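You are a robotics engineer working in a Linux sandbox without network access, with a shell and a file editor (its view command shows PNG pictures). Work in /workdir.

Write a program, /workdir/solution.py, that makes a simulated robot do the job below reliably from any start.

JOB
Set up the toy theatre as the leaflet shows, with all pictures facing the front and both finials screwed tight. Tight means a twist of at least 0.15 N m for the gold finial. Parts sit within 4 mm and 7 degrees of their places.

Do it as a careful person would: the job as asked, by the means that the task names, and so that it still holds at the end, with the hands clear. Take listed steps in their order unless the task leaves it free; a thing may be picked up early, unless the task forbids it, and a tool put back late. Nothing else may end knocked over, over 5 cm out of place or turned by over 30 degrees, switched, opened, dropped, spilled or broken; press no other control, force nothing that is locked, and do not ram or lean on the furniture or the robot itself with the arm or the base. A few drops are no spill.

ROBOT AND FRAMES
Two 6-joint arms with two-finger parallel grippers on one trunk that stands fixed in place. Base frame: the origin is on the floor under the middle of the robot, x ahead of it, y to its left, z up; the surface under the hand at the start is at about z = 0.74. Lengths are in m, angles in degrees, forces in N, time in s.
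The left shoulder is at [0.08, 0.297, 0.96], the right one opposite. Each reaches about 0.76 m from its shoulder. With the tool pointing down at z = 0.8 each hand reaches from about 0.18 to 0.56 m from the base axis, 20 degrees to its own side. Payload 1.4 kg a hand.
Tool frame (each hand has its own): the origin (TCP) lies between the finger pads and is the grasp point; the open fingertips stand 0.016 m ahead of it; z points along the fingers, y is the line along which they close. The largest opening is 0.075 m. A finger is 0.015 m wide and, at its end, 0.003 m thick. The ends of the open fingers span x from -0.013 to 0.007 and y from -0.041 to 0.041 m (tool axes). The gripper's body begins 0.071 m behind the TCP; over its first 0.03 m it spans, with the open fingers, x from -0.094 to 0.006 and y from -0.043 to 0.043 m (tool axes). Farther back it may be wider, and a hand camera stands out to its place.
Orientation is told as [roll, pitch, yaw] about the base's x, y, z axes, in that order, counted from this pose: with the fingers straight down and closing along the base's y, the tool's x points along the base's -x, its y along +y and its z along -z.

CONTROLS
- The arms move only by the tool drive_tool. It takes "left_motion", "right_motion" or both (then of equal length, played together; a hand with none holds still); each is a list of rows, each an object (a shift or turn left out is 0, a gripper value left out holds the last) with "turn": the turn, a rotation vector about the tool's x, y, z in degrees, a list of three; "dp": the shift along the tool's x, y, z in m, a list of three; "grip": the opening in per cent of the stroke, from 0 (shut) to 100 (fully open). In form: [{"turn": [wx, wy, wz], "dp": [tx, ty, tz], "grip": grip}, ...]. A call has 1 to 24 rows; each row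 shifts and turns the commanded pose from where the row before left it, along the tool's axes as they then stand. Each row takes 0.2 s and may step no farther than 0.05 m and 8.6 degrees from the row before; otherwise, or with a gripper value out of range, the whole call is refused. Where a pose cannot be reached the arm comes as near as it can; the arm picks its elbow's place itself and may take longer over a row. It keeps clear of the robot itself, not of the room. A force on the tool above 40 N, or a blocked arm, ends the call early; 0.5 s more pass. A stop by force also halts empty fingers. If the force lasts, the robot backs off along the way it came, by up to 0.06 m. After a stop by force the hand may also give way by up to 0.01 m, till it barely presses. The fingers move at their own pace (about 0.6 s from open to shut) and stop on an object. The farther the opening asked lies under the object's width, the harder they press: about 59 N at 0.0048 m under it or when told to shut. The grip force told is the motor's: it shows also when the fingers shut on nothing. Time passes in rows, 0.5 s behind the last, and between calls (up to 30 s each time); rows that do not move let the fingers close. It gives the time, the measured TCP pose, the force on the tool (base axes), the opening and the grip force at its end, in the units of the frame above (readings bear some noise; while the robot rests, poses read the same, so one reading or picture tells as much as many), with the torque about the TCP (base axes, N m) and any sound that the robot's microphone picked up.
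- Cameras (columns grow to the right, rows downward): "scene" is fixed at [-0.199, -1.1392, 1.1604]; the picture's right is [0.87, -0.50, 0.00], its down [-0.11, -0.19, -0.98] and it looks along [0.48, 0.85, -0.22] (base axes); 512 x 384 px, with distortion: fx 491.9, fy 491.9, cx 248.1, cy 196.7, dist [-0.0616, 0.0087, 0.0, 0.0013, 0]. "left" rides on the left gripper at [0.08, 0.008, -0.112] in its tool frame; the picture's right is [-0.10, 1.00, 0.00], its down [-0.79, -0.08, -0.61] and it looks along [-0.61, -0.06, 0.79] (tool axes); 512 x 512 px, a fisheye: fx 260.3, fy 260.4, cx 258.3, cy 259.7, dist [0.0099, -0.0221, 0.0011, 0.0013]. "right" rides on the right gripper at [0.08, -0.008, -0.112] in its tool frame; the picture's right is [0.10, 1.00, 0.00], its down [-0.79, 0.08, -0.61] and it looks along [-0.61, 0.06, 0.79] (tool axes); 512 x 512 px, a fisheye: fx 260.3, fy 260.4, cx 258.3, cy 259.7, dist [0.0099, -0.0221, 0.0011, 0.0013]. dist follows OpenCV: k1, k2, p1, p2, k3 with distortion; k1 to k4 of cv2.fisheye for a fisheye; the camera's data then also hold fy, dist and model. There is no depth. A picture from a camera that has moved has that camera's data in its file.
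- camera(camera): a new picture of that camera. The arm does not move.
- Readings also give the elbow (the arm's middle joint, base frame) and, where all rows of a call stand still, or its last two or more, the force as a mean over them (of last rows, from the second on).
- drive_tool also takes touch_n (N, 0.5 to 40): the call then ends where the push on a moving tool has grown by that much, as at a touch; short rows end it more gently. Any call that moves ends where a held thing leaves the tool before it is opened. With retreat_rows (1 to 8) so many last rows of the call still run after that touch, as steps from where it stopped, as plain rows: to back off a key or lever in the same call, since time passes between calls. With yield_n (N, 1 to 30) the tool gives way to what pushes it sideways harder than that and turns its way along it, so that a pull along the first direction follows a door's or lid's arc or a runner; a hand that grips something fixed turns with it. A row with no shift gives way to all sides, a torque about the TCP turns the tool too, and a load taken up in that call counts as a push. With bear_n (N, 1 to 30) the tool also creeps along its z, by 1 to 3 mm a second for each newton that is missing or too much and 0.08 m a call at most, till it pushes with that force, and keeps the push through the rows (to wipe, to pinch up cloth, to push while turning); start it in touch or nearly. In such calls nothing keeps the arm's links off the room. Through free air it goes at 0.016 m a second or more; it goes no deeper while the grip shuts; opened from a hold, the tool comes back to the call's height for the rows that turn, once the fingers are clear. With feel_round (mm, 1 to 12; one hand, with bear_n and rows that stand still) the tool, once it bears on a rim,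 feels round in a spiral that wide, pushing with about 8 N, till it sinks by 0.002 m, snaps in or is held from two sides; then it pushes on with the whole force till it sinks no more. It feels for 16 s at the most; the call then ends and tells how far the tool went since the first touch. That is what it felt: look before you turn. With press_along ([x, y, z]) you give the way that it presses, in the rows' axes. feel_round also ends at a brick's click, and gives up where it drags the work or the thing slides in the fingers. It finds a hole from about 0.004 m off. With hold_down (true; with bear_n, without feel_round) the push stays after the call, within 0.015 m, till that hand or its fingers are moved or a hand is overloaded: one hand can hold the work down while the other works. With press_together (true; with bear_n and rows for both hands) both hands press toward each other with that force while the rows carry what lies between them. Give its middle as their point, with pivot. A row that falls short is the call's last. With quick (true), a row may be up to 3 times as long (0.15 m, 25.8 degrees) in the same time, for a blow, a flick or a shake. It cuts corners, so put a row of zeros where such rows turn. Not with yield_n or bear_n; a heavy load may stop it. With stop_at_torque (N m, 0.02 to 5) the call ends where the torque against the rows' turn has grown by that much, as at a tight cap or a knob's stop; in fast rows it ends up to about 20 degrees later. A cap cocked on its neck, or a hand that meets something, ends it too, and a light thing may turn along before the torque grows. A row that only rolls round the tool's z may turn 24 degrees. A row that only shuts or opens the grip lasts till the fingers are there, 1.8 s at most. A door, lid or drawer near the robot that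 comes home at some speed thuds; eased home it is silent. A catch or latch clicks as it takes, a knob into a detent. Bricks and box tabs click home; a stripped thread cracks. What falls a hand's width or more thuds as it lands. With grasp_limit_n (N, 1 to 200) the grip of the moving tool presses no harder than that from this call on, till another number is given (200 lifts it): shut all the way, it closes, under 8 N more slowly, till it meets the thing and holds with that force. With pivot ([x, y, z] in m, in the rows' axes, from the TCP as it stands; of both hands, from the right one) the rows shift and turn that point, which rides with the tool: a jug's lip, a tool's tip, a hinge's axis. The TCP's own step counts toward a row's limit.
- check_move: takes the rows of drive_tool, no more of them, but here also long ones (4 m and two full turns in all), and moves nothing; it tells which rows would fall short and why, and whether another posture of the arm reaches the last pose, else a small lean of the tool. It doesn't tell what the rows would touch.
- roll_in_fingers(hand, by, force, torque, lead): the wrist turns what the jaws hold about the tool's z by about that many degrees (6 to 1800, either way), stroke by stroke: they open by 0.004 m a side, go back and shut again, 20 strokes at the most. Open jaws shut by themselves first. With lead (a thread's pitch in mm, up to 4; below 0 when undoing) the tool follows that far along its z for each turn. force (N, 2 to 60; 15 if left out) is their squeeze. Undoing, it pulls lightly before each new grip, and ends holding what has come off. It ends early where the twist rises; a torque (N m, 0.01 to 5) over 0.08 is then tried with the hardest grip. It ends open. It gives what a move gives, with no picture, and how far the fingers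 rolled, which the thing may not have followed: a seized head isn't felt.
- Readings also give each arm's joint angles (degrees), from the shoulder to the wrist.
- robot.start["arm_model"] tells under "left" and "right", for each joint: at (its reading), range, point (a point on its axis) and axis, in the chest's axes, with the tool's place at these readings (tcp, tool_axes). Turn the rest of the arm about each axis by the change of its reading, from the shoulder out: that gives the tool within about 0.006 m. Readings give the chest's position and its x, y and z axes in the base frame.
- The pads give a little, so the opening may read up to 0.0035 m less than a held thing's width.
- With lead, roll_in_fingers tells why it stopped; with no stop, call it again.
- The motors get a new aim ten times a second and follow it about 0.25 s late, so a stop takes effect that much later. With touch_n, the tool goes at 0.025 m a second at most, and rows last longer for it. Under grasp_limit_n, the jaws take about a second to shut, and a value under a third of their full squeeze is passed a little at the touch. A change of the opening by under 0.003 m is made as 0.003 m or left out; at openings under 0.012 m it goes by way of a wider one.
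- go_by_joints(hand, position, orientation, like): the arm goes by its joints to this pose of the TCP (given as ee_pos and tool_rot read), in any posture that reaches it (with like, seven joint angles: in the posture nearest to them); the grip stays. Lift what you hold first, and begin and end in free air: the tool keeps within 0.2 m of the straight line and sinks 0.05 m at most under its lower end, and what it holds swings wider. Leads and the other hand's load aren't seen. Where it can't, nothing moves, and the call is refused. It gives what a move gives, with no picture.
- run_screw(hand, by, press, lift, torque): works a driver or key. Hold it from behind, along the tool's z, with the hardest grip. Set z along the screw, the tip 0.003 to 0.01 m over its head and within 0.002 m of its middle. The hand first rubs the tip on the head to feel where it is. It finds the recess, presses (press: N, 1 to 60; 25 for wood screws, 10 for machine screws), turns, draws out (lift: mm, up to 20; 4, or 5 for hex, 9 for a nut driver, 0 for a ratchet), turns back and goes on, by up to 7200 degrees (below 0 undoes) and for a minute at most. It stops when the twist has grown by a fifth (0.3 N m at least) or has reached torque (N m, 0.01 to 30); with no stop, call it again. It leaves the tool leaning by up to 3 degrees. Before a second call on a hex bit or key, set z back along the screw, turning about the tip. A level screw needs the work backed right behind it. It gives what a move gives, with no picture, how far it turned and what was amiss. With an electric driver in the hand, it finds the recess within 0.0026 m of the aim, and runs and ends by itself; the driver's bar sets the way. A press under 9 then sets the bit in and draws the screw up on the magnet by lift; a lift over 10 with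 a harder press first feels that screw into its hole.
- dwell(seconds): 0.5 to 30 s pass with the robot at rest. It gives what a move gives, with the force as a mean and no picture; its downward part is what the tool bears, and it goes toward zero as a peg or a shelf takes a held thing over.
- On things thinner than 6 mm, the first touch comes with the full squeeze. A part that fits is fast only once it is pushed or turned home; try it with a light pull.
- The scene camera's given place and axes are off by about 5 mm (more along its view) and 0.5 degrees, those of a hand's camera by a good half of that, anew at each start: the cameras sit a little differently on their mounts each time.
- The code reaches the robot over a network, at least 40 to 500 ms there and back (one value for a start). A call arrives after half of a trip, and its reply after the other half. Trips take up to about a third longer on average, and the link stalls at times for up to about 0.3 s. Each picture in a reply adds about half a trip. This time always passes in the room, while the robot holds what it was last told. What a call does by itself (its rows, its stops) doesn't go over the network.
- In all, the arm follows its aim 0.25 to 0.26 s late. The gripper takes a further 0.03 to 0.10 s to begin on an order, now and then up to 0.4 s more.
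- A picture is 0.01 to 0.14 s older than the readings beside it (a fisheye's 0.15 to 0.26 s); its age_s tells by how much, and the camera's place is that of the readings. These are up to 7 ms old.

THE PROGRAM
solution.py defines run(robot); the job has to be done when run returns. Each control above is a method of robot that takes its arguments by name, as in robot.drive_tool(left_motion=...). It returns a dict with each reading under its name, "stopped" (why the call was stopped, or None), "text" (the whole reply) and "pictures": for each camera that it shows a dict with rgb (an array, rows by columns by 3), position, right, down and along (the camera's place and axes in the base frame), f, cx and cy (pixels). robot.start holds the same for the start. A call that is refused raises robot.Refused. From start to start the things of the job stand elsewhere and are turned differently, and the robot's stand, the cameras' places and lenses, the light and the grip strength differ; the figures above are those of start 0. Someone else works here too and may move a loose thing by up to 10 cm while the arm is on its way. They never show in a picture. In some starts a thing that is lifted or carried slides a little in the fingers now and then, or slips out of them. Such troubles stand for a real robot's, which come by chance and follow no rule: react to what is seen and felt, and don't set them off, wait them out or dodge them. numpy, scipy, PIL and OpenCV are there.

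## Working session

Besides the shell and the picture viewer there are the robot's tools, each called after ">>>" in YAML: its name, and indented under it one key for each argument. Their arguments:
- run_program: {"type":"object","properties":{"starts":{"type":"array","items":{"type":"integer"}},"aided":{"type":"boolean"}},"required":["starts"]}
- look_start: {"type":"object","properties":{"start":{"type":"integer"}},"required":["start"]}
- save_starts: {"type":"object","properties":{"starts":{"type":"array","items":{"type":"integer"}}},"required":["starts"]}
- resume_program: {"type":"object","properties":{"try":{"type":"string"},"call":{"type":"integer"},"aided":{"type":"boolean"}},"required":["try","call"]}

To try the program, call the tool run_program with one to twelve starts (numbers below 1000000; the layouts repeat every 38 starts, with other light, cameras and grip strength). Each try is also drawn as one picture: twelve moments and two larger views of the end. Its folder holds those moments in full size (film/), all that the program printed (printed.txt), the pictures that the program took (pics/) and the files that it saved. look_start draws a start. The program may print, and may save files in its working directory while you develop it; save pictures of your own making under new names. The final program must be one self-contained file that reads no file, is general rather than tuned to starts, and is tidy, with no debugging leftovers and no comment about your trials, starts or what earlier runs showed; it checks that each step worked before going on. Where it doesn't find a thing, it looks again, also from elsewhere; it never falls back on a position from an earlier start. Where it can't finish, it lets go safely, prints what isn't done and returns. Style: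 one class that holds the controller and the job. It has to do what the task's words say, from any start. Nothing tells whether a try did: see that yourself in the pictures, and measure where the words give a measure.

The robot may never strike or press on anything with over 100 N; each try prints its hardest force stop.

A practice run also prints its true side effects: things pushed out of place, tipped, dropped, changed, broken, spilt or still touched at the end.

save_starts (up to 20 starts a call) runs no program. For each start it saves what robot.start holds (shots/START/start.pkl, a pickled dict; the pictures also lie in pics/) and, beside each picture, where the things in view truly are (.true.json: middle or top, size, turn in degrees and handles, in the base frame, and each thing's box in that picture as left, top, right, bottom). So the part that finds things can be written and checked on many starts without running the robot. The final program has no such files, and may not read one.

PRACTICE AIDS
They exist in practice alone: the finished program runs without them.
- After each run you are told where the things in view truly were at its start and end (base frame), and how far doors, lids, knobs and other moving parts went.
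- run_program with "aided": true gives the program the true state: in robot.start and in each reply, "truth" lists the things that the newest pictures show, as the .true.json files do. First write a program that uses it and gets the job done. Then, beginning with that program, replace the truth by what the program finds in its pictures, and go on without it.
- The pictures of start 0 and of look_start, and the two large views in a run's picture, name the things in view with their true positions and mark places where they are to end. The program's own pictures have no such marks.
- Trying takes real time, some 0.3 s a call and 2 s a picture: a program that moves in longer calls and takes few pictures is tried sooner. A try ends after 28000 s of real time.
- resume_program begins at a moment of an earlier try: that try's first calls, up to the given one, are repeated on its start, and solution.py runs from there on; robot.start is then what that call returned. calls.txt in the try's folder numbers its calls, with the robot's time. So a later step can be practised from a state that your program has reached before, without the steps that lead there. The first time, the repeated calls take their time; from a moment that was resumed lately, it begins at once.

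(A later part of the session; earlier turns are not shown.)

```bash
cd /workdir && sed -n 1,420p dev/job.py
```

```text
from plan import *


# ---------------------------------------------------------------- the controller and the job

DETOUR_COST = 2.0  # of a handover, and at least of any other extra move
FAIR_COST = 6.0  # a dearer plan is worth rearranging things for
FIRM_TWIST, ENOUGH_TWIST = 0.27, 0.2  # N m on a finial
FINIAL_OPENING = 0.036
THREAD_HEIGHT = 5.8 * MM  # how far a finial runs down its stud
SURVEYS = (  # stretches of the board and the table round it (x, y in mm): where things usually lie, then the rest
    (((-190, 60), (-420, -160)), ((-20, 190), (-420, -160)), ((-200, 60), (-200, 100)), ((-20, 170), (-200, 100))),
    (((-200, 30), (-200, 150)), ((-200, 150), (120, 420)), ((-150, 200), (-520, -300))),
    (((60, 200), (-200, 200)), ((-200, 150), (-420, -100)), ((-200, 150), (0, 350))),
)


class TheatreBuilder:
    def __init__(self, robot):
        self.robot = robot
        self.chance = np.random.default_rng(0)
        self.hands = [make_hand(name, robot.start) for name in ('left', 'right')]
        self.left, self.right = self.hands
        self.board = frame('board', None, pose((0.6, 0, TABLE_HEIGHT + 24 * MM)), board_model())
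        self.stage = frame('stage', self.board, pose(), stage_model())
        self.table = frame('table', self.board, pose(), table_model())
        self.leaflet = Thing(pose=pose((0.165, -0.05, -0.024)), half_width=0.34, evidence=60)
        self.parts = make_parts()
        self.setbacks = (RuntimeError, robot.Refused)
        self.optics = {}

    def other(self, hand):
        return self.right if hand is self.left else self.left

    def holder(self, part):
        return next((hand for hand in self.hands if hand.held is part), None)

    def nodes(self):
        return [self.board, self.stage, self.table] + [part for part in self.parts if part.parent is not None]

    # ------------------------------------------------------------ moving

    def call(self, control, **arguments):
        reply = getattr(self.robot, control)(**arguments)
        for hand in self.hands:
            take_readings(hand, reply)
        return reply

    def drive(self, hand, aims, **options):
        """Commands the hand through these poses; says whether it stopped short, which only an option may make it do."""
        rows = []
        for aim in aims:
            whole = twist_to(hand.aim, aim)
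            for left in range(int(max(length(whole[:3]) / 0.048, length(whole[3:]) / (8.5 * DEG))) + 1, 0, -1):
                step = twist_to(hand.aim, aim) / left
                shift, turn = step[:3].round(4), (step[3:] / DEG).round(2)
                rows.append({'dp': shift.tolist(), 'turn': turn.tolist()})
                hand.aim = nudge(hand.aim, np.r_[shift, turn * DEG])
        for start in range(0, len(rows), 24):
            reply = self.call('drive_tool', **{hand.name + '_motion': rows[start:start + 24]}, **options)
            if reply['stopped']:
                hand.aim = hand.read
                if not options:
                    raise RuntimeError(reply['stopped'])
                return True
        return False

    def glide(self, hand, aim, step):
        """Moves the command along a straight line and lets the arm settle."""
        twist = twist_to(hand.aim, aim)
        count = int(max(length(twist[:3]) / step, length(twist[3:]) / (step * 4))) + 1
        self.drive(hand, nudge(hand.aim, np.r_[1:count + 1, count][:, None] / count * twist))

    def move(self, hand, goal, step=0.006):
        """Moves the tool along a straight line to a true pose, leading each joint by its friction."""
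        joints, lags = joints_for(hand, goal)[0], lags_of(hand)
        pace = np.clip((joints - hand.joints) / (0.15 * DEG), -1, 1)
        self.glide(hand, to_links(hand, joints + pace * JOINT_LAGS + (1 - np.abs(pace)) * lags).tool, step)

    def settle(self, hand, goal):
        """Moves the tool a short way to a true pose, and makes up for it if it comes to rest beside that."""
        aim = goal
        for _ in range(3):
            miss = goal[:3, 3] - hand.tool.pose[:3, 3]
            if length(miss) < 1.5 * MM:
                break
            self.move(hand, aim, 0.004)
            aim = shifted(aim, 0.7 * np.clip(goal[:3, 3] - hand.tool.pose[:3, 3], -3 * MM, 3 * MM))

    def sweep(self, hand, tools, **options):
        """Moves the tool through true poses that lie close together; says whether it stopped short."""
        joints = joints_for(hand, tools)[0]
        pace = np.clip(np.diff(joints, axis=0, prepend=hand.joints[None]) / (0.15 * DEG), -1, 1)
        aims = to_links(hand, joints + pace * JOINT_LAGS).tool
        return self.drive(hand, [*aims, aims[-1], aims[-1]], **options)

    def set_opening(self, hand, opening):
        self.call('drive_tool', **{hand.name + '_motion': [{'grip': float(np.clip(opening / 0.075, 0, 1) * 100)}]})

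    def room(self, without=()):
        """What the arms have to keep clear of; a cutout that is lost may still stand in its rack."""
        lost = [frame(part.name, self.board, part.homes[0], part.model) for part in self.parts
                if part.kind == 'cutout' and part.parent is None]
        skin = np.concatenate([apply(world(node), node.model.skin) for node in self.nodes() + lost
                               if not any(node is other for other in (self.table, self.left.held, self.right.held, *without))])
        return Thing(board=self.board.pose, table=world(self.table), leaflet=self.leaflet,
                     things=cKDTree(skin[skin[:, 2] > TABLE_HEIGHT + 5 * MM], balanced_tree=False))

    def balls(self, hand):
        """Balls that fill the gripper and what it holds."""
        return gripper_balls(hand.opening, apply(inverse(hand.tool.pose) @ world(hand.held), hand.held.model.skin)
                             if hand.held else ())

    def body(self, hand):
        return arm_balls(hand, hand.joints[None], hand.tool.pose[None], self.balls(hand))

    def crossing(self, hand, tools):
        """How far the hand would reach across the other one at these poses."""
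        return hand.side * (self.other(hand).tool.pose[1, 3] - tools[..., 1, 3])

    def route(self, hand, goal):
        """Joint angles along a free way to the true pose; None if there is none."""
        room, gripper, other = self.room(), self.balls(hand), self.body(self.other(hand))
        ends = np.array([hand.joints, joints_for(hand, goal)[0]])
        tips = true_tool(hand, ends)[:, :3, 3]

        def gaps(joints):
            balls = arm_balls(hand, joints, true_tool(hand, joints), gripper)
            return np.minimum(gaps_in(room, *balls), gaps_between(*balls, other) - 0.012)

        end_gaps = gaps(ends)

        def free(joints):
            near = end_gaps + 0.3 * cdist(true_tool(hand, joints)[:, :3, 3], tips) - 1.5 * MM
            return gaps(joints) > np.minimum(0.02, near.min(1))

        wander = np.linspace(0.04, 0.2, 900)[:, None]
        tools = true_tool(hand, ends[0] + np.clip(self.chance.uniform(-0.4, 1.4, wander.shape), 0, 1) * (ends[1] - ends[0]))
        tools = nudge(tools, self.chance.normal(0, 3 * wander * (0, 0, 0, 1, 1, 1)))
        tools[:, :3, 3] += self.chance.normal((-0.3, 0, 1), 0.7, (len(tools), 3)) * wander
        stops, spare = joints_for(hand, tools)
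        return connect(ends, stops[spare > 3 * DEG], free, self.chance)

    def travel(self, hand, goal):
        """Takes the tool round all known things to a true pose; says whether it got there."""
        way = self.route(hand, goal)
        if way is None:
            return False
        steps = twist_to(*(to_links(hand, joints).tool for joints in (way[:-1], way[1:])))
        rows = np.r_[0, np.cumsum(np.max([length(steps[:, :3]) / 0.04, length(steps[:, 3:]) / (7.5 * DEG),
                                          np.abs(np.diff(way, axis=0)).max(1) / (9 * DEG)], 0) + 1e-9)]
        count = int(rows[-1]) + 3
        pace = np.minimum(1, 0.38 * np.minimum(np.arange(count) + 1, count - np.arange(count)))
        joints = np.array([np.interp(np.cumsum(pace) / pace.sum() * rows[-1], rows, angles) for angles in way.T]).T
        self.drive(hand, to_links(hand, joints).tool)
        if length(hand.tool.pose[:3, 3] - goal[:3, 3]) > 0.03:
            raise RuntimeError(f'the {hand.name} hand is held up on its way')
        return True

    # ------------------------------------------------------------ looking

    def view_of(self, hand, picture):
        blinds = [node for each in self.hands for node in (each.tool, *each.fingers)]
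        self.optics[hand.name] = view = make_view(picture, hand.eye, blinds)
        view.hand = hand
        return view

    def snap(self, hand):
        return self.view_of(hand, self.robot.camera(camera=hand.name)['pictures'][hand.name])

    def align(self, views, loose=(), stage_doubt=(0.5, 0.2)):
        """Fits the hands that took the views, the stage and the loose nodes (node, uncertainty) to the pictures.

        The result tells whether the pictures bore the fit out; if not, nothing is changed."""
        free = [(view.hand.tool, tool_doubt(view.hand)) for view in views] + [(self.stage, spread_flat(*stage_doubt)), *loose]
        before = [node.pose for node, _ in free]
        wanted = [self.board, self.stage] + [node for node, _ in loose if node is not self.board]
        result = fit(views, self.nodes(), wanted, free)
        result.good = all(count > 80 and share > 0.45 for count, share in result.by_view)
        if not result.good:
            for (node, _), place in zip(free, before):
                node.pose = place
            return result
        for k, view in enumerate(views):
            own = slice(6 * k, 6 * k + 6)
            learn_errors(view.hand, free[k][1], result.values[own], result.covariance[own, own])
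        return result

    def keep(self, view):
        """The view as it stays when the hands move on."""
        return Thing(**{**vars(view), 'eye': frozen(view.eye), 'blinds': [frozen(node) for node in view.blinds]})

    def aim(self, hand, points, distance, elevation, apart=(), avoid=()):
        """Takes the hand to where its camera sees the points from about this distance and elevation.

        It prefers directions that differ from those of the cameras 'apart', and leaves room for the arms 'avoid'."""
        target = points.mean(0)
        azimuths, slopes, rolls, ups, sides = self.chance.uniform((-150, 15, -70, 8, -25), (150, 85, 70, 42, 25), (9000, 5)).T * DEG
        ranges = distance * (1 + self.chance.random(len(slopes)) ** 2)
        sights = spin(azimuths[:, None] * Z) @ spin(slopes[:, None] * Y)
        cameras = pose(target - ranges[:, None] * sights[:, :, 0], sights @ spin(rolls[:, None] * X)
                       @ spin(sides[:, None] * Z - ups[:, None] * Y) @ np.c_[Y, Z, X])
        tools = cameras @ inverse(hand.eye.pose)
        joints, spare = joints_for(hand, tools)
        costs = (((slopes - elevation) / (25 * DEG)) ** 2 + (np.hypot(ups - 22 * DEG, sides) / (25 * DEG)) ** 2
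                 + 0.3 * np.abs(rolls) + 4 * np.log(ranges / distance) + 1.5 * length((joints - hand.joints) * JOINT_LEVERS)
                 + 30 * np.maximum(self.crossing(hand, tools), 0))
        for place in apart:
            costs += 2.5 * np.exp(-(length(sights[:, :, 0] - unit(target - place)) / 0.6) ** 2)
        order = np.argsort(costs)
        order = order[spare[order] > 5 * DEG]
        room, gripper, resting_at, offers = self.room(), self.balls(hand), hand.tool.pose, []
        lens = self.optics[hand.name]
        for some in np.split(order, range(30, len(order), 30)):
            if len(some) == 0 or len(offers) > 2 and costs[some[0]] > sorted(offers)[0][0]:
                break
            balls = arm_balls(hand, joints[some], tools[some], gripper)
            gaps = np.min([gaps_in(room, *balls)] + [gaps_between(*balls, arm) - 0.025
                                                      for arm in (self.body(self.other(hand)), *avoid)], 0)
            for k in some[gaps > 0.024]:
                hand.tool.pose = tools[k]
                pixels = project(lens, points)
                depths = look_along(lens, pixels, self.nodes())[2]
                seen = in_picture(lens, pixels, 15) & (depths > length(points - cameras[k, :3, 3]) - 0.025)
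                offers.append((costs[k] + 6 * (1 - seen.mean()), k))
        hand.tool.pose = resting_at
        return any(self.travel(hand, tools[k]) for _, k in sorted(offers)[:3])

    def look(self, hands, loose=()):
        """Takes pictures and fits the scene to them; a fit that fails is tried again with more doubt."""
        for stage_doubt in ((0.5, 0.2), (3.5, 1.2), (8, 3), (20, 8)):
            views = [self.snap(hand) for hand in hands]
            result = self.align(views, loose, stage_doubt)
            if result.good:
                break
            for hand in hands:
                hand.doubts = hand.doubts + np.diag(ERROR_SIZES ** 2) / 4
        result.views = [self.keep(view) for view in views]
        if result.good and not shows(result, self.stage):
            self.refit(self.stage, result, world(self.stage), spread_flat(15, 8), 0.25)
        return result

    def refit(self, node, result, guess, doubt, margin, least=0.0):
        """Fits the node alone to the result's views from this pose on.

        It stays there if the share of its outline that is found grows by the margin, and to the least share at least."""
        name, before, node.pose = node.name, node.pose, inverse(world(node.parent)) @ guess
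        trial = fit(result.views, self.nodes(), [node], [(node, doubt)])
        if trial.share[name] > max(least, result.share[name] + margin) and trial.count[name] > max(25, 0.7 * result.count[name]):
            result.share[name], result.count[name] = trial.share[name], trial.count[name]
        else:
            node.pose = before

    # ------------------------------------------------------------ finding things

    def board_in(self, view, hints):
        """The board's pose in the axes of the tool that took the view; None if the view doesn't show it."""
        floor = frame('floor', None, pose(TABLE_HEIGHT * Z), shape(box((150, 900), (-700, 700), (5, 6), 'table', exact=False)))
        patch = shape(box((-84, 84), (-114, 114), (0, 18), 'red', 'wood'), box((-120, 120), (-150, 150), (0, 0.1), 'board'))
        places = suggest(backdrop(view, [floor]), patch, [Z], np.arange(-30, 31, 6) * DEG, 2)
        tool, offers = view.hand.tool, [(0, None)]
        for guess in [place @ pose(18 * MM * Z) for _, place in places] + hints:
            with supposing((self.board, None, guess), (self.stage, self.board, pose()), (tool, None, tool.pose)):
                for doubt in (2, 1, 0.5):
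                    free = [(tool, min(doubt, 1) * tool_doubt(view.hand)), (self.board, doubt * spread_flat(12, 2.5))]
                    result = fit([view], self.nodes(), [self.board, self.stage], free)
                if result.share['stage'] > 0.5 and result.share['board'] > 0.45:
                    offers.append((result.by_view[0][1], inverse(tool.pose) @ self.board.pose))
        return max(offers, key=lambda offer: offer[0])[1]

    def lock_on_board(self, views):
        """Finds the board in each view, and lets the hands share what they disagree by; returns how many saw it."""
        def level(values):
            return pose((*values[:2], self.board.pose[2, 3]), spin(values[2] * Z))

        def errors(values):
            return [np.linalg.solve(tool_doubt(hand), twist_to(hand.tool.pose, level(values) @ inverse(place)))
                    for hand, place in seen.values()]

        seen, hints = {}, []
        for view in (*views, views[0]):
            place = None if view.hand.name in seen else self.board_in(view, hints)
            if place is not None:
                seen[view.hand.name] = view.hand, place
                values = least_squares(lambda values: np.concatenate(errors(values)), (0.45, 0, 0)).x
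                hints = [level(values + (0, 0, turn * DEG)) for turn in (0, -5, 5)]
        if seen:
            for (hand, _), error in zip(seen.values(), errors(values)):
                learn_errors(hand, tool_doubt(hand), error, 0.1 * np.eye(6))
                hand.tool.pose = true_tool(hand, hand.joints)
            self.board.pose = level(values)
        return len(seen)

    def find_board(self):
        """Finds the board in the first pictures, or else in new ones; the table stays where it is from then on."""
        views = [self.view_of(hand, self.robot.start['pictures'][hand.name]) for hand in self.hands]
        for view in views:
            fit([view], view.hand.fingers, view.hand.fingers, [(view.eye, spread(3, 0.3))])
        if self.lock_on_board(views) < 2:
            self.seek_board()
        self.table.parent, self.table.pose = None, self.board.pose

    def seek_board(self):
        """Looks for the board with both hands from above."""
        counts = []
        for x, y in ((0.33, 0.2), (0.38, 0.14), (0.27, 0.3)):
            for hand in self.hands:
                self.shut_idle(hand)
                self.travel(hand, pose((x, y * hand.side, TABLE_HEIGHT + 0.26), spin(-15 * DEG * Y) @ TOOL_DOWN))
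            counts.append(self.lock_on_board([self.snap(hand) for hand in self.hands]))
            if counts[-1] == 2:
                return
        if not any(counts):
            raise RuntimeError("the board with the stage isn't found")

    def find_leaflet(self, views):
        """Narrows the room that is kept for the leaflet behind the board down to where the views show it."""
        for y, turn in np.mgrid[-150:51:100, -9:10:9].reshape(2, -1).T:
            trial = frame('trial', self.table, pose(MM * np.array([195 + 2 * abs(turn), y, -24]), spin(turn * DEG * Z)), leaflet_model())
            result = fit(views, self.nodes() + [trial], [trial], [(trial, spread_flat(25, 4))], 4)
            evidence = (result.share['trial'] - 0.3) * result.count['trial']
            if evidence > self.leaflet.evidence:
                self.leaflet = Thing(pose=trial.pose, half_width=0.22, evidence=evidence)

    def locate(self, parts, views):
        """Puts these parts where the views show them; returns those that they don't show."""
        usual = [(part, self.board.pose @ home) for part in parts for home in part.homes]
        last = [(part.guide, world(part)) for part in parts if part.parent is not None]
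        for part in parts:
            part.parent = None
        known, missing = self.nodes(), list(parts)
        backs = [backdrop(view, known) for view in views]
        offers = [(*weigh(views, known, part.model, place), part) for part, place in usual]
        for first in {id(part.guide): part for part in parts}.values():
            seen = [weigh(views, known, guide, place) for guide, place in last if guide is first.guide]
            for _, place in seen + sightings(backs, known, first.guide, first.ups)[:8]:
                offers += [(*reading, part) for part in parts if part.guide is first.guide
                           for reading in readings_of(views, known, part, place)]
        while offers:
            score, place, part = max(offers, key=lambda offer: offer[0])
            if score < 0.75:
                break
            if part.kind == 'finial' and place[2, 2] > 0.9:
                place = pose(place[:3, 3])
            part.parent = self.board if over_board(apply(inverse(self.board.pose) @ place, part.model.middle), 0) else self.table
            part.pose = inverse(part.parent.pose) @ place
            missing.remove(part)
            offers = [(*weigh(views, self.nodes(), other.model, there), other)
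                      if worth > 0.55 and length(there[:3, 3] - place[:3, 3]) < part.model.radius + other.model.radius
                      else (worth, there, other) for worth, there, other in offers
                      if other is not part and not clash(part, place, other, there)]
        return missing

    def scan(self, xs, ys, apart):
        """A view of this stretch of the board (mm) from another side than the views 'apart'; or none."""
        points = apply(self.board.pose, np.mgrid[xs[0]:xs[1]:5j, ys[0]:ys[1]:5j, -15:0:1j].reshape(3, -1).T * MM)
        for hand in sorted(self.hands, key=lambda hand: (hand.held is not None, hand.side * (-100 - np.mean(ys)))):
            self.shut_idle(hand)
            if self.aim(hand, points, 0.3, 65 * DEG, [view.eye.pose[:3, 3] for view in apart]):
                result = self.look([hand])
                return result.views if result.good else []
        return []

    def search(self, parts, near=()):
        """Finds these parts: it looks round the points 'near', and at more and more of the table."""
        views = []
        first = [(around(x, 110), around(y, 110)) for x, y, _ in apply(inverse(self.board.pose), np.reshape(near, (-1, 3))) / MM]
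        for stretches in ((*first, *SURVEYS[0]), (*first, *SURVEYS[1]), SURVEYS[2]):
            for xs, ys in stretches:
                views += self.scan(xs, ys, views)
            if not views:
                self.seek_board()
                continue
            self.find_leaflet(views)
            parts = self.locate(parts, views)
            if not parts:
                break

    def scattered(self):
        """The parts that are still to be installed and don't stand in racks."""
        return [part for part in self.parts if part.kind != 'cutout' and not part.done]

    # ------------------------------------------------------------ choosing holds

    def target(self, part):
        """The part's place on the stage; for a part that other parts bear, as these stand."""
        strays = np.array([apply(bearer.pose @ inverse(bearer.place) @ part.place, foot) - apply(part.place, foot)
                           for bearer, foot in zip(part.bearers, part.feet) if bearer.parent is self.stage] or [0 * Z])
        slant = (strays[-1, 0] - strays[0, 0]) / 0.2
        return world(self.stage) @ shifted(part.place, strays.mean(0) * (1, 1, 0)) @ turned(slant * Z)

    def stroke(self, hand, part, grip):
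        """The longest clockwise turn, in steps, through which the hand can take the finial on its stud with this grip."""
        turns = turned(-np.arange(0, 720, 6)[:, None] * DEG * Z)
        tools = self.target(part) @ turns @ grip
        joints, spare = joints_for(hand, tools)
        free = (spare > 4 * DEG) & (joints_for(hand, shifted(tools, 0.025 * Z))[1] > 2 * DEG)
        balls = arm_balls(hand, joints[free], tools[free], gripper_balls(FINIAL_OPENING))
        free[free] = gaps_in(self.room([part]), *balls, 4 * MM) > 1.5 * MM
        runs = ndimage.label(free)[0]
        return turns[free & (runs == np.bincount(runs, free).argmax())]

    def goal_costs(self, hand, part, grips):
        place = self.target(part)
        slants = np.arccos(np.clip(-(place @ grips.poses)[:, 2, 2], -1, 1))
        if part.kind != 'finial':
            return grip_costs(hand, part, grips, place, self.room([part]), 4.5 * MM) + (slants / (50 * DEG)) ** 2
        _, firsts, kinds = np.unique(np.round(grips.poses[:, 2, :3], 2), return_index=True, return_inverse=True, axis=0)
        steps = np.array([len(self.stroke(hand, part, grip)) for grip in grips.poses[firsts]])[kinds.ravel()]
        return np.where((steps > 12) & (slants < 50 * DEG), grips.costs + 50 / (steps + 1) + (slants / (25 * DEG)) ** 2, np.inf)

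    def source_costs(self, hand, part, grips):
        """What each grip costs where the part lies, and the best approach to it: the fingers' slack and their skew.

        A long part that lies loose rolls into line as skewed fingers shut."""
        loose = part.kind in ('post', 'arch') and world(part)[2, 2] < 0.93
        ways = [(7 * MM, 0, 0), (3 * MM, 0, 2)] + [(7 * MM, angle * DEG, (angle / 18) ** 2) for angle in (-12, 12, -24, 24) if loose]
        slacks, angles, _ = np.transpose(ways)
        rolls = turned(np.outer(angles, Z if part.kind == 'post' else Y))
        skews, room = pose(grips.middles) @ rolls[:, None] @ pose(-grips.middles), self.room([part])
```

```bash
cd /workdir && sed -n 420,800p dev/job.py
```

```text
        skews, room = pose(grips.middles) @ rolls[:, None] @ pose(-grips.middles), self.room([part])
        costs = np.array([grip_costs(hand, part, grips, world(part), room, slack, skew) + np.where(grips.rolls | (angle == 0), extra, np.inf)
                          for skew, (slack, angle, extra) in zip(skews, ways)])
        return costs.min(0), [(slacks[way], skews[way, k]) for k, way in enumerate(costs.argmin(0))]

    def meeting(self, part, giver, taker):
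        """A pose in the air at which the part can pass from one hold to the other; None if there is none."""
        if part.kind == 'finial' or not holds_agree(giver, taker, part.model):
            return None
        axes = Rotation.random(12000, random_state=self.chance).as_matrix()
        spot = np.array([min(0.36, self.board.pose[0, 3] - 0.12), self.board.pose[1, 3] / 2, TABLE_HEIGHT + 0.13])
        strays = self.chance.normal((0, 0, 0.03), (0.04, 0.06, 0.04), (len(axes), 3))
        places = pose(spot + strays - axes @ (giver.pose[:3, 3] + taker.pose[:3, 3]) / 2, axes)
        costs = length(strays) / 0.1
        for hold in (giver, taker):
            spare = to_joints(hold.hand, places @ hold.pose)[1]
            costs += np.where(spare > 10 * DEG, 3 * np.exp(-np.abs(spare) / (15 * DEG)), np.inf)
        room = self.room([part])
        for k in np.argsort(costs)[:min(25, np.isfinite(costs).sum())]:
            arms, gaps = [], []
            for hold in (giver, taker):
                tools = places[k] @ hold.pose @ pose(np.array([0 * Z, -0.05 * Z]))
                joints, spare = joints_for(hold.hand, tools)
                load = apply(inverse(hold.pose), part.model.skin)
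                gaps += [gaps_in(room, *arm_balls(hold.hand, joints, tools, gripper_balls(hold.width + 0.02, load))) - 0.02,
                         spare - 5 * DEG]
                arms.append(arm_balls(hold.hand, joints, tools, PALM_BALLS))
            if np.min(gaps) > 0 and min(gaps_between(*arms[0], arms[1]).min(), gaps_between(*arms[1], arms[0]).min()) > 0.015:
                return places[k]

    def plan(self, part):
        """The cheapest chain of holds that takes the part to the stage, and the poses at which it changes hands."""
        grips = part.grips
        ends = {hand.name: self.goal_costs(hand, part, grips) for hand in self.hands}
        firsts = []
        for hand in self.hands:
            if hand.held is part:
                now = Thing(poses=inverse(part.pose)[None], widths=np.array([hand.width]), costs=np.zeros(1))
                firsts.append((shortlist(hand, now, now.costs, 1)[0], 0, self.goal_costs(hand, part, now)[0]))
            elif part is not self.other(hand).held:
                costs, approaches = self.source_costs(hand, part, grips)
                for hold in shortlist(hand, grips, costs, 10) + shortlist(hand, grips, costs + ends[hand.name], 2):
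                    hold.slack, hold.skew = approaches[hold.index]
                    firsts.append((hold, costs[hold.index], ends[hand.name][hold.index] - grips.costs[hold.index]))
        lasts = {hand.name: shortlist(hand, grips, ends[hand.name], 12) for hand in self.hands}
        middles = {hand.name: shortlist(hand, grips, grips.costs + self.chance.random(len(grips.costs)), 40) for hand in self.hands}
        chains = []
        for first, cost, rest in firsts:
            own, other = first.hand.name, self.other(first.hand).name
            chains.append((cost + rest, [first]))
            chains += [(cost + DETOUR_COST + ends[other][last.index], [first, last]) for last in lasts[other]]
            chains += [(cost + 2 * DETOUR_COST + grips.costs[middle.index] + ends[own][last.index], [first, middle, last])
                       for middle in middles[other] for last in lasts[own][:4]]
        meetings = {}
        for cost, holds in sorted(chains, key=lambda chain: chain[0]):
            if cost == np.inf:
                break
            for giver, taker in zip(holds, holds[1:]):
                if (id(giver), id(taker)) not in meetings:
                    meetings[id(giver), id(taker)] = self.meeting(part, giver, taker)
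                taker.meeting = meetings[id(giver), id(taker)]
                if taker.meeting is None:
                    break
            else:
                return cost, holds
        return np.inf, []

    def outlook(self, part):
        """What the part will cost to install once the parts before it stand on the stage."""
        with supposing(*[(each, self.stage, each.place) for each in self.parts[:self.parts.index(part)]
                         if each.parent is not self.stage and not each.kind == part.kind == 'finial']):
            return self.plan(part)[0]

    def free_spots(self, part, ups):
        """Poses in which the part can rest on the board, clear of other things; those near its place come first."""
        spots = pose(self.chance.uniform((-0.17, -0.36, -0.018), (0.12, 0.36, -0.018), (9000, 3)),
                     spin(self.chance.integers(12, size=(9000, 1)) * 30 * DEG * Z))
        spots = spots @ np.resize([resting(part.model, up) for up in ups], spots.shape)
        skins = apply(spots, part.model.skin[thin_out(part.model.skin, 0.01)])
        inside = over_board(skins, 5 * MM).all(1)
        gaps = self.room([part]).things.query(apply(self.board.pose, skins[inside]), distance_upper_bound=0.1)[0].min(1)
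        spots = spots[inside][gaps > 9 * MM]
        spots = spots[np.argsort(length(spots[:, :2, 3] - part.place[:2, 3]) - 6 * np.minimum(gaps[gaps > 9 * MM], 0.035))]
        sides = spots[:, :3, 0] * (part.kind != 'finial')
        return self.board.pose @ spots[thin_out(np.c_[spots[:, :2, 3] / 0.04, sides], 1)]

    def shelf(self, part):
        """The best way to put the part aside: what that and installing it from there cost, the hold and the spot."""
        offers, room, spots = [], self.room([part]), self.free_spots(part, part.rests)[:60]
        for hand in self.hands:
            takes, approaches = self.source_costs(hand, part, part.grips)
            some = np.argsort(takes)[:min(400, np.isfinite(takes).sum())]
            grips = Thing(poses=part.grips.poses[some], widths=part.grips.widths[some], costs=takes[some])
            for spot in spots if len(some) else ():
                costs = grip_costs(hand, part, grips, spot, room, 7 * MM)
                if costs.min() < np.inf:
                    hold = shortlist(hand, grips, costs, 1)[0]
                    hold.slack, hold.skew = approaches[some[hold.index]]
                    offers.append((costs.min() + 10 * length(spot[:2, 3] - self.target(part)[:2, 3]), costs.min(), hold, spot))
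        ways = []
        for _, cost, hold, spot in sorted(offers, key=lambda offer: offer[0])[:12]:
            with supposing((part, self.board, inverse(self.board.pose) @ spot)):
                ways.append((cost + self.outlook(part), hold, spot))
            if sum(way[0] < np.inf for way in ways) == 4:
                break
        return min(ways, key=lambda way: way[0], default=(np.inf, None, None))

    def swung(self, hand, pull):
        """The board's pose once this hand has pulled its handle so far: it swings about the other handle."""
        pivot = pose(-hand.side * HANDLE_Y * Y)
        return self.board.pose @ pivot @ turned(hand.side * pull / (2 * HANDLE_Y) * Z) @ inverse(pivot)

    def pulled(self, hand):
        """How much nearer to the robot the handle on this side is than it was at first."""
        return -apply(inverse(self.table.pose) @ self.board.pose, hand.side * HANDLE_Y * Y)[0]

    # ------------------------------------------------------------ handling

    def shut_idle(self, hand):
        if hand.held is None and hand.opening > 2 * MM:
            self.set_opening(hand, 0)

    def park(self, hand):
        """Takes the hand out of the way to its own side; says whether it got there."""
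        spots = [pose((x, y * hand.side, TABLE_HEIGHT + z), TOOL_DOWN) for x, y, z in ((0.27, 0.36, 0.23), (0.22, 0.45, 0.2))]
        if any(self.travel(hand, spot) for spot in spots):
            return True
        self.withdraw(hand)
        return any(self.travel(hand, spot) for spot in spots)

    def reach(self, hand, goal):
        """Takes the tool to a true pose; the other hand makes way if it has to."""
        other = self.other(hand)
        there = arm_balls(hand, joints_for(hand, goal[None])[0], goal[None], self.balls(hand))
        if other.held is None and (self.crossing(hand, goal) > 0 or gaps_between(*there, self.body(other))[0] < 0.04):
            self.park(other)
        if self.travel(hand, goal):
            return
        if other.held is None:
            self.park(other)
        if not any(self.travel(hand, goal) for _ in range(2)):
            raise RuntimeError(f'the {hand.name} hand finds no free way')

    def standoff(self, hand, goal, way):
        """How far the tool has to go from this pose in this direction to be clear of everything."""
        distances = np.arange(0.03, 0.125, 0.01)
        tools = shifted(goal, distances[:, None] * way)
        joints, spare = joints_for(hand, tools)
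        gaps = gaps_in(self.room(), *arm_balls(hand, joints, tools, self.balls(hand)))
        return distances[np.argmax(np.cumprod((spare > 2 * DEG) & (gaps > 0)) * np.minimum(gaps, 0.018) - 0.02 * distances)]

    def withdraw(self, hand):
        """Takes the hand straight out from between things: upward with its load, else backward."""
        way = Z if hand.held else way_out(hand.tool.pose)
        self.move(hand, shifted(hand.tool.pose, self.standoff(hand, hand.tool.pose, way) * way))

    def doubt(self, part, hands, scale):
        """How far the part may be from where it was last seen."""
        upright = world(part)[2, 2] > 0.98
        if self.holder(part):
            slip = scale * (1 if any(part is not hand.held for hand in hands) else 0.15)
            tips = 0.2 * scale if part.kind == 'finial' else (0.8, 2.5 * slip, 0.8)
            roll = 4 * scale * (part.kind == 'post' and self.holder(part).width < 7 * MM)
            return np.c_[spread_about(part, (1.5 * slip, 0.4, 1.5 * slip), tips, world(part.parent)),
                         spread_about(part, 0, roll, world(part))[:, 5]]
        if part.kind == 'finial' and upright:
            return spread_about(part, 1.5 * scale, 0.2)
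        if part.kind in ('cutout', 'post') and upright:
            return spread_about(part, 0.5 * scale, scale * np.array([1.5 if part.kind == 'post' else 0.4, 2, 0.7]), world(part))
        return spread_about(part, 1.5 * scale, 2 * scale)

    def guesses(self, part, before, share):
        """Other poses that the part may have taken: shifted, sunk into its place, tipped there, leaning in its rack."""
        others = [world(part.parent) @ before] if share < 0.7 else []
        if self.holder(part):
            return others
        if length(self.misses(part)).max() < 0.02:
            tips = pose(part.feet) @ turned(np.outer((-6, 6), X) * DEG) @ pose(-part.feet)
            others += [self.target(part), *self.target(part) @ tips][:3 if part.kind == 'cutout' else 1]
        elif part.kind == 'cutout' and world(part)[2, 2] > 0.98:
            others += [self.board.pose @ part.homes[0] @ turned(angle * DEG * Y) for angle in (-4, 4)]
        return others

    def upsets(self, part, before, result):
        """Quite different poses, which take strong evidence: mixed up with the present one, or turned in the fingers."""
        share, count = result.share[part.name], result.count[part.name]
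        others = [*world(part) @ part.mixups[1:]] if share < 0.7 else []
        if self.holder(part) and share < 0.45 and count > 50:
            others += [part.parent.pose @ turned(angle * DEG * Y) @ before for angle in (-50, -25, 25, 50)]
        return others

    def confirm(self, part, before, hands, result):
        """Tries whether the result's views show the part better in another pose; says whether they then show it."""
        if result.good:
            for guess in self.guesses(part, before, result.share[part.name]):
                self.refit(part, result, guess, self.doubt(part, hands, 3), 0.12 if self.holder(part) else 0.04)
            for guess in self.upsets(part, before, result):
                self.refit(part, result, guess, self.doubt(part, hands, 3 if self.holder(part) else 2), 0.18, 0.62)
        return result.good and shows(result, part, 0.52 if part.kind in ('post', 'arch') else 0.4)

    def glance(self, part, hands, scale=1):
        """Looks at the part and brings its pose up to date, looking again round about if need be; says whether it shows."""
        before = part.pose
        for doubt in (scale, 6):
            bearers = [(each, self.doubt(each, hands, 0.5)) for each in part.bearers if each.parent is self.stage]
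            result = self.look(hands, [(part, self.doubt(part, hands, doubt)), *bearers])
            if self.confirm(part, before, hands, result):
                if not alike(part.model, before, part.pose, 0.35):
                    raise RuntimeError(f'the {part.name} has moved')
                return True
            part.pose = before
        return False

    def watch(self, part, hands, scale=1):
        if not self.glance(part, hands, scale):
            raise RuntimeError(f"the {part.name} isn't seen where it should be")

    def squeeze(self, hand, width, name):
        """Shuts the hand on a thing of this width."""
        self.set_opening(hand, 0)
        hand.width = width
        if abs(hand.opening - width + MM) > 2.5 * MM + 0.1 * width:
            raise RuntimeError(f'the fingers missed the {name}')

    def close_in(self, part, hold, grip, way, start, hands):
        """Brings the open hand from this distance to its hold on the part, looking as it goes, and takes the part."""
        def short_of(distance):
            goal = world(part) @ grip
            return shifted(goal, distance * way(goal))

        hand = hold.hand
        self.reach(hand, short_of(start))
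        for distance in (*np.arange(start - 0.02, 0.012, -0.025), 0):
            self.watch(part, hands)
            goal = short_of(0)[None]
            if gaps_in(self.room([part]), *arm_balls(hand, joints_for(hand, goal)[0], goal, self.balls(hand)), 9 * MM)[0] < -0.5 * MM:
                raise RuntimeError(f'the fingers have no room at the {part.name}')
            self.move(hand, short_of(distance))
        self.watch(part, hands)
        if length(hand.tool.pose[:3, 3] - short_of(0)[:3, 3]) > 2 * MM:
            self.move(hand, short_of(0))
        self.squeeze(hand, hold.width, part.name)
        slide = twist_to(hold.pose, inverse(world(part)) @ hand.tool.pose) * (1, 0, 1, 0, 1, 0)
        part.parent, part.pose, hand.held = hand.tool, inverse(nudge(hold.pose, slide)), part

    def take(self, part, hold):
        hand, goal = hold.hand, world(part) @ hold.skew @ hold.pose
        self.set_opening(hand, hold.width + 2 * hold.slack)
        self.close_in(part, hold, hold.skew @ hold.pose, way_out, self.standoff(hand, goal, way_out(goal)), [hand])

    def hand_over(self, part, giver, hold):
        self.reach(giver, hold.meeting @ inverse(part.pose))
        self.set_opening(hold.hand, hold.width + 0.02)
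        self.close_in(part, hold, hold.pose, lambda tool: -tool[:3, 2], 0.05, self.hands)
        giver.held = None
        self.set_opening(giver, giver.width + 0.02)
        self.move(giver, giver.tool.pose @ pose(-0.05 * Z))

    def let_go(self, hand, parent):
        attach(hand.held, parent)
        hand.held = None
        self.set_opening(hand, hand.width + 9 * MM)

    def set_down(self, hand, spot):
        """Puts the hand's load down on the board in this pose."""
        part = hand.held
        goal = spot @ inverse(part.pose)
        self.reach(hand, shifted(goal, self.standoff(hand, goal, Z) * Z))
        for height in (0.015, -1.5 * MM):
            self.glance(part, [hand])
            self.move(hand, shifted(spot, height * Z) @ inverse(part.pose), 0.004)
        self.let_go(hand, self.board)
        part.pose = inverse(self.board.pose) @ spot
        self.withdraw(hand)

    def shelve(self, part, limit=np.inf):
        """Puts the part aside if it costs less than this limit to install it that way; says whether it did."""
        cost, hold, spot = self.shelf(part)
        if cost < limit:
            self.take(part, hold)
            self.withdraw(hold.hand)
            self.set_down(hold.hand, spot)
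        return cost < limit

    def handle_hold(self, hand, pull):
        """The best hold on the board's handle for this pull, and its cost."""
        grips, costs = handle_grips(hand), 0
        for place in (self.board.pose, self.swung(hand, 1.15 * pull)):
            with supposing((self.board, None, place)):
                costs = costs + grip_costs(hand, self.board, grips, place, self.room([self.board]), 0.008)
        return costs.min(), Thing(pose=grips.poses[costs.argmin()], width=grips.widths[0])

    def drag_board(self, hand, pull):
        """Swings one end of the board toward the robot, or back, by its handle."""
        cost, hold = self.handle_hold(hand, pull)
        if cost == np.inf:
            raise RuntimeError(f"the {hand.name} hand can't take the board by its handle")
        goal, sliding = self.pulled(hand) + pull, [(self.board, spread_flat(3, 0.6))]
        self.set_opening(hand, hold.width + 0.016)
        grip = self.board.pose @ hold.pose
        way = way_out(grip)
        self.reach(hand, shifted(grip, self.standoff(hand, grip, way) * way))
        for distance in (0.025, 0):
            self.look([hand])
            self.move(hand, shifted(grip, distance * way))
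        self.squeeze(hand, hold.width, "board's handle")
        for _ in range(24):
            step = np.clip(goal - self.pulled(hand), -0.02, 0.02)
            if abs(step) < 6 * MM or length(hand.aim[:3, 3] - hand.read[:3, 3]) > 0.07:
                break
            self.glide(hand, self.swung(hand, step) @ inverse(self.board.pose) @ hand.aim, 0.003)
            self.board.pose = self.swung(hand, (hold.pose - inverse(self.board.pose) @ hand.tool.pose)[0, 3])
            self.look([hand], sliding)
        self.move(hand, self.board.pose @ hold.pose, 0.003)
        self.set_opening(hand, hold.width + 0.016)
        self.withdraw(hand)
        self.look(self.face_stage(60 * DEG), sliding)
        if abs(goal - self.pulled(hand)) > 0.025:
            raise RuntimeError("the board doesn't follow the hand")

    def face_stage(self, elevation, apart=()):
        """Points the cameras at the stage and what stands on it, not from the places 'apart'; returns the hands that see it."""
        points = np.concatenate([apply(world(node), node.model.skin[::150]) for node in self.nodes()
                                 if self.stage in (node, node.parent)])
        hands = []
        for hand in self.hands:
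            self.shut_idle(hand)
            if self.aim(hand, points, 0.32, elevation, [*apart, *(world(each.eye)[:3, 3] for each in hands)]):
                hands.append(hand)
        return hands or self.hands

    def pull_board(self, hand, pull):
        """Brings the board nearer, or takes it back; what its front edge would push off the table is put aside first."""
        for part in self.scattered():
            if part.parent is not None:
                skin = apply(inverse(self.board.pose) @ world(part), part.model.skin)
                low = skin[(skin[:, 2] < -0.021) & (skin[:, 0] < -0.17)]
                if (pull * (hand.side * low[:, 1] + HANDLE_Y) / (2 * HANDLE_Y) > 0.012).any():
                    self.shelve(part)
        self.drag_board(hand, pull)
        self.search(self.scattered())

    def return_board(self):
        for hand in self.hands:
            if self.pulled(hand) > 0.025 and not hand.held:
                self.drag_board(hand, -self.pulled(hand))

    def make_way(self, part, cost):
        """Rearranges things if the part then costs clearly less to install; says whether it did."""
        if part.kind != 'cutout' and self.shelve(part, cost - DETOUR_COST):
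            return True
        for other in self.scattered():
            if other is not part and other.parent in (self.board, self.table):
                with supposing((other, None, other.pose)):
                    easier = self.plan(part)[0] < cost - 2 * DETOUR_COST
                if easier and self.shelve(other):
                    return True
        return self.swing_board(cost, lambda: self.plan(part)[0])

    def swing_board(self, cost, reckon):
        """Swings the board if a cost, reckoned anew for that, then comes clearly down; says whether it did."""
        offers = [(cost, None, 0)]
        for hand in self.hands:
            for pull in (0.06, 0.11, 0.16, -self.pulled(hand)):
                if abs(pull) > 0.04 and sum(map(self.pulled, self.hands)) + pull < 0.24:
                    with supposing((self.board, None, self.swung(hand, pull))):
                        then = reckon()
                    offers.append((then + DETOUR_COST + 15 * max(pull, 0) + 0.3 * self.handle_hold(hand, pull)[0], hand, pull))
        _, hand, pull = min(offers, key=lambda offer: offer[0])
        if hand:
            self.pull_board(hand, pull)
        return hand is not None

    # ------------------------------------------------------------ fitting parts

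    def misses(self, part):
        """How far the part's feet are from their places, in the stage's axes."""
        return (apply(world(part), part.feet) - apply(self.target(part), part.feet)) @ world(self.stage)[:3, :3]

    def slant(self, part):
        """How far the part is turned from its place."""
```

```bash
cd /workdir && sed -n 800,1141p dev/job.py
```

```text
        """How far the part is turned from its place."""
        miss = inverse(self.target(part)) @ world(part)
        return np.arccos(min(1, miss[2, 2])) if part.kind == 'finial' else length(spin_of(miss[:3, :3]))

    def engaged(self, part):
        """Whether the part stands free in its opening or on its stud."""
        near = (np.abs(self.misses(part)) < (0.006, 0.006, 0.01)).all()
        return near and self.slant(part) < 20 * DEG and not self.holder(part)

    def seated(self, part):
        misses = self.misses(part)
        return np.abs(misses[:, 2]).max() < 3.5 * MM and length(misses[:, :2]).max() < 4 * MM and self.slant(part) < 6 * DEG

    def leans(self, part):
        """Whether the part is a cutout that has tipped in the play of its slot."""
        middle = part.model.middle
        return part.kind == 'cutout' and length(apply(world(part), middle) - apply(self.target(part), middle)) > 3 * MM

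    def above(self, part, height):
        """The pose of the tool that holds the part at this height over its place."""
        return shifted(self.target(part), height * Z) @ inverse(part.pose)

    def stand_by(self, part, hand, tools):
        """Sends the other hand to watch the part's place, clear of these poses of the tool; returns the hands that see it."""
        watcher = self.other(hand)
        middles, radii = arm_balls(hand, joints_for(hand, tools)[0], tools, self.balls(hand))
        points = np.r_[apply(self.target(part), part.feet) + part.depth * Z, apply(world(part), part.model.skin[::200])]
        self.shut_idle(watcher)
        if self.aim(watcher, points, 0.19, 35 * DEG, [world(hand.eye)[:3, 3]], [(each[None], radii) for each in middles]):
            return [hand, watcher]
        self.park(watcher)
        return [hand]

    def touch(self, part, hand, hands, offset, look):
        """Lifts the part a little and sets it straight down, aiming this far from its place; returns where its feet come to rest."""
        def aimed(height):
            return shifted(self.above(part, height), world(self.stage)[:3, :2] @ offset[:2])

        self.move(hand, aimed(part.depth + 7 * MM), 0.004)
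        if look:
            self.watch(part, hands)
        self.move(hand, aimed(offset[2]), 0.002)
        self.watch(part, hands)
        return self.misses(part)

    def press_home(self, part, hand, hands):
        """Presses the part down, rocking it if it sticks; says whether it went in."""
        angles = np.arange(24)[:, None] * 30 * DEG
        for press, rock in ((4, 0), (4, 2.5), (10, 4)):
            if rock:
                rocks = pose((rock * spin(angles * Z) @ X - press * Z) * MM, spin(0.4 * rock * DEG * np.sin(1.5 * angles) * Z))
                self.sweep(hand, self.target(part) @ rocks @ inverse(part.pose))
            self.move(hand, self.above(part, -press * MM), 0.002)
            self.watch(part, hands)
            if self.misses(part)[:, 2].max() < 2.5 * MM:
                break
        return self.misses(part)[:, 2].max() < part.depth / 2

    def peck(self, part, hand, hands):
        """Sets the part lightly on its opening till it goes in, learning from each miss and trying round about.

        A finial sinks so little that it first stands beside its bore on the stud, to show the height of a miss."""
        aim, sunk, drift = (part.depth - 3.5 * MM) * Z, part.depth - 1.5 * MM, np.zeros(3)
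        if part.kind == 'finial':
            inward = -7 * MM * np.sign(part.place[1, 3]) * Y
            rim = np.clip(self.touch(part, hand, hands, aim + inward, True)[0, 2], *around(part.depth, 2.5 * MM))
            aim, sunk = (rim - 5 * MM) * Z, rim - 1.4 * MM
        for attempt in range(22):
            offset = 0.55 * MM * np.sqrt(max(attempt - 2, 0)) * spin(2.4 * attempt * Z) @ X - drift / (attempt + 0.7)
            misses = self.touch(part, hand, hands, aim + offset, part.bearers or attempt % 4 == 0)
            drift += np.clip(misses.mean(0) * (1, 1, 0) - offset, -3 * MM, 3 * MM)
            if misses[:, 2].max() < sunk and length(misses[:, :2]).max() < 6 * MM:
                if part.kind == 'finial' or self.press_home(part, hand, hands):
                    return
                sunk -= 0.4 * MM
        if part.kind == 'finial':
            turns = self.stroke(hand, part, inverse(part.pose))
            self.sweep(hand, self.target(part) @ pose(part.depth * Z) @ turns[len(turns) // 6::-1] @ inverse(part.pose))
        raise RuntimeError(f"the {part.name} doesn't go in")

    def insert(self, part, hand):
        """Carries the part to its place and puts it in, or on its stud; returns the hands that see it."""
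        turns = np.eye(4)[None]
        if part.kind == 'finial':
            turns = self.stroke(hand, part, inverse(part.pose))
            if len(turns) == 0:
                raise RuntimeError(f"the {hand.name} hand can't turn the {part.name}")
            start = inverse(turns[len(turns) // 6])
            part.pose, turns = part.pose @ start, turns[::4] @ start
        goal = self.above(part, part.depth)
        self.reach(hand, shifted(goal, self.standoff(hand, goal, Z) * Z))
        self.glance(part, [hand])
        hands = self.stand_by(part, hand, self.target(part) @ turns @ inverse(part.pose))
        self.watch(part, hands, 2)
        for height in np.arange(self.misses(part)[:, 2].min() - 0.022, part.depth + 0.013, -0.022):
            self.move(hand, self.above(part, height))
            self.watch(part, hands)
        self.peck(part, hand, hands)
        return hands

    def regrip(self, part, hand, tool):
        """Shuts the fingers on the finial at this pose, or a little higher if they meet the arch as well."""
        for lift in (0, 2 * MM, 4 * MM):
            self.settle(hand, shifted(tool, lift * Z))
            self.squeeze(hand, hand.width, part.name)
            if hand.opening < hand.width:
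                return
            self.set_opening(hand, FINIAL_OPENING)
        raise RuntimeError(f"the fingers don't get a clean hold on the {part.name}")

    def tighten(self, part, hand, tools):
        """Turns the finial through these poses, step by step, till it resists firmly; says whether it does."""
        def twist_at(tool):
            self.sweep(hand, tool[None])
            return hand.twist

        frictions = ndimage.median_filter([twist_at(tool) for tool in tools[1:]], 3, mode='mirror')
        self.sweep(hand, tools[::-1])
        self.regrip(part, hand, tools[0])
        twists = []
        for tool, friction in zip(tools[1:], frictions):
            twists.append(twist_at(tool) - friction)
            if twists[-1] > FIRM_TWIST or np.sum(np.array(twists) > ENOUGH_TWIST) == 6:
                return True
        return False

    def screw(self, part, hand, hands):
        """Runs the finial that the hand holds on its stud down, stroke by stroke, and tightens it."""
        def stroke(press):
            stray = np.clip(self.misses(part)[0], (-3 * MM, -3 * MM, 0), (3 * MM, 3 * MM, THREAD_HEIGHT))
            return self.target(part) @ pose(stray - press * Z) @ turns @ grip

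        def nearest(tools):
            return length(twist_to(hand.tool.pose, tools)[:, 3:]).argmin()

        grip = inverse(part.pose)
        turns = self.stroke(hand, part, grip)
        attach(part, self.stage)
        hand.held = None
        resists = self.sweep(hand, stroke(3 * MM)[nearest(stroke(0)):], stop_at_torque=0.12)
        for count in range(800 // len(turns)):
            self.set_opening(hand, FINIAL_OPENING)
            self.sweep(hand, stroke(0)[nearest(stroke(0))::-1])
            if resists or count % 2 == 0:
                self.watch(part, hands)
            if not resists:
                self.regrip(part, hand, stroke(0)[0])
                resists = self.sweep(hand, stroke(1.5 * MM)[1:], stop_at_torque=0.12)
            elif self.tighten(part, hand, stroke(0)[:11]):
                self.set_opening(hand, FINIAL_OPENING)
                return
            else:
                resists = False
        raise RuntimeError(f"the {part.name} doesn't get tight")

    # ------------------------------------------------------------ the job

    def install(self, part):
        """Takes the part from wherever it is to its place, and checks that it sits there."""
        if part.parent is None:
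            raise RuntimeError(f"the {part.name} isn't found")
        held = self.holder(part)
        if held or part.kind == 'finial' or not self.seated(part) or self.leans(part):
            engaged = self.engaged(part)
            cost, holds = self.plan(part)
            for _ in range(3):
                if cost < FAIR_COST or held or engaged and holds or not self.make_way(part, cost):
                    break
                cost, holds = self.plan(part)
            if not holds:
                if held:
                    self.put_away(part)
                raise RuntimeError(f'no hand can take the {part.name} to its place')
            hand = holds[-1].hand
            if not held:
                self.take(part, holds[0])
            if not engaged or len(holds) > 1:
                if not held:
                    self.withdraw(holds[0].hand)
                for giver, taker in zip(holds, holds[1:]):
                    self.hand_over(part, giver.hand, taker)
                hands = self.insert(part, hand)
            elif part.kind == 'finial':
                self.park(self.other(hand))
                hands = [hand]
            else:
                hands = self.stand_by(part, hand, hand.tool.pose[None])
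                self.watch(part, hands)
                self.press_home(part, hand, hands)
            if part.kind == 'finial':
                self.screw(part, hand, hands)
            else:
                self.move(hand, self.above(part, 0), 0.002)
                self.let_go(hand, self.stage)
            self.withdraw(hand)
            self.watch(part, hands)
            if not self.seated(part):
                raise RuntimeError(f"the {part.name} doesn't sit right")
        attach(part, self.stage)
        part.done = True

    def put_away(self, part):
        """Sets the held part down on a free spot, on a side that it rests on if the hand can manage that."""
        hand = self.holder(part)
        grip = Thing(poses=inverse(part.pose)[None], widths=np.array([hand.width]), costs=np.zeros(1))
        room = self.room()
        for ups in (part.rests, [world(part)[2, :3]]):
            for spot in self.free_spots(part, ups):
                if grip_costs(hand, part, grip, spot, room, 4.5 * MM)[0] < np.inf:
                    return self.set_down(hand, spot)
        raise RuntimeError(f'there is no place to put the {part.name} down')

    def examine(self, part):
        """Has the other hand look how the part sits in the fingers that hold it."""
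        hand = self.holder(part)
        self.shut_idle(self.other(hand))
        if self.aim(self.other(hand), apply(world(part), part.model.skin[::60]), 0.22, 35 * DEG, [world(hand.eye)[:3, 3]]):
            with suppress(RuntimeError):
                self.glance(part, self.hands, 3)

    def recover(self, part):
        """Frees the hands after a setback and finds the loose parts again."""
        near = [apply(world(each), each.model.middle) for each in self.parts
                if each.parent and (each is part or self.holder(each))]
        for hand in self.hands:
            if hand.held and hand.opening < hand.width / 2:
                hand.held.parent, hand.held = None, None
            if not hand.held and hand.squeeze > 5 and hand.opening > 1.5 * MM:
                self.set_opening(hand, hand.opening + 9 * MM)
        for hand in sorted(self.hands, key=lambda hand: hand.held is not None):
            self.withdraw(hand)
            if hand.held and hand.held is not part:
                self.put_away(hand.held)
        if part and self.holder(part):
            self.examine(part)
        else:
            self.search([each for each in self.parts if not self.holder(each)
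                         and (each is part or each.parent is None or each in self.scattered())], near)

    def persist(self, action, *part):
        """Does a step of the job, recovering from setbacks a few times; says whether there were any."""
        for attempt in range(5):
            try:
                if attempt:
                    self.recover(*part or [None])
                action(*part)
                return attempt > 0
            except self.setbacks as setback:
                print('setback:', setback)
        raise RuntimeError('giving up')

    def misplaced(self, part):
        """Whether the part lies on the stage, or will be out of reach once the scenery stands."""
        x, y, _ = apply(inverse(world(self.stage)) @ world(part), part.model.skin).T
        behind = part.kind != 'finial' and ((x > 0) & (np.abs(y) < 0.2)).any()
        return ((np.abs(x) < 0.08) & (np.abs(y) < 0.11)).any() or behind and self.outlook(part) > 2 * FAIR_COST

    def clear_stage(self):
        for part in self.scattered():
            if part.parent is not None and self.misplaced(part) and not self.shelve(part):
                if self.swing_board(np.inf, lambda: self.shelf(part)[0]) and part.parent is not None:
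                    self.shelve(part)

    def next_part(self):
        """The first part that isn't installed; of the two posts, one that can be taken, and the upper one."""
        waiting = [part for part in self.parts if not part.done]
        posts = [part for part in waiting if part.kind == 'post' and part.parent is not None]
        if waiting[0].kind != 'post' or len(posts) < 2:
            return waiting[0]
        return min(posts, key=lambda post: (self.plan(post)[0] == np.inf, -apply(world(post), post.model.middle)[2]))

    def inspect(self):
        """Looks the installed parts over from several sides, and takes back those that don't sit right."""
        unseen = doubtful = parts = [part for part in self.parts if part.done]
        for part in parts:
            part.parent, part.pose = self.stage, part.place
        loose = [(part, self.doubt(part, self.hands, 1)) for part in parts]
        views, wings = [], apply(world(self.stage), [(0, y, z) for y in (-0.3, 0.3) for z in (0.15, 0.35)])
        for elevation in (30, 45, 20, 55):
            result = self.look(self.face_stage(elevation * DEG, [*wings, *(view.eye.pose[:3, 3] for view in views)]), loose)
            views += result.views if result.good else []
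            if len(views) > 2:
                result = Thing(**vars(fit(views, self.nodes(), parts, loose)), views=views, good=True)
                unseen = [part for part in parts if not self.confirm(part, part.place, self.hands, result)]
                doubtful = [part for part in parts if part in unseen or not self.seated(part) or self.leans(part)]
                if not doubtful or len(views) > 4:
                    break
        for part in doubtful:
            part.done = False
        if unseen:
            self.search(unseen)

    def stand_down(self):
        for hand in self.hands:
            with suppress(*self.setbacks):
                if hand.held or hand.squeeze < 5:
                    self.withdraw(hand)
                if hand.held:
                    self.put_away(hand.held)
        with suppress(*self.setbacks):
            self.return_board()
        for hand in self.hands:
            with suppress(*self.setbacks):
                self.park(hand)

    def prepare(self):
        self.find_board()
        for part in self.parts:
            part.grips = make_grips(part)
            if part.homes:
                part.parent, part.pose = self.board, part.homes[0]
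        self.search(self.scattered())
        self.persist(self.clear_stage)

    def finished(self):
        return all(part.done for part in self.parts)

    def assemble(self):
        """Installs the parts in turn, and inspects the work after setbacks, before the frame closes it in and at the end."""
        for _ in range(2 * len(self.parts)):
            part = self.next_part()
            troubled = self.persist(self.install, part)
            if self.finished():
                self.persist(self.return_board)
            if troubled or part.name == 'night sky' or self.finished():
                self.persist(self.inspect)
            if self.finished():
                return

    def build(self):
        try:
            self.prepare()
            self.assemble()
        except self.setbacks as setback:
            print(setback)
        self.stand_down()
        undone = [part.name for part in self.parts if not part.done]
        print('Not done: ' + ', '.join(undone) if undone else 'The theatre is set up.')


def run(robot):
    TheatreBuilder(robot).build()
```

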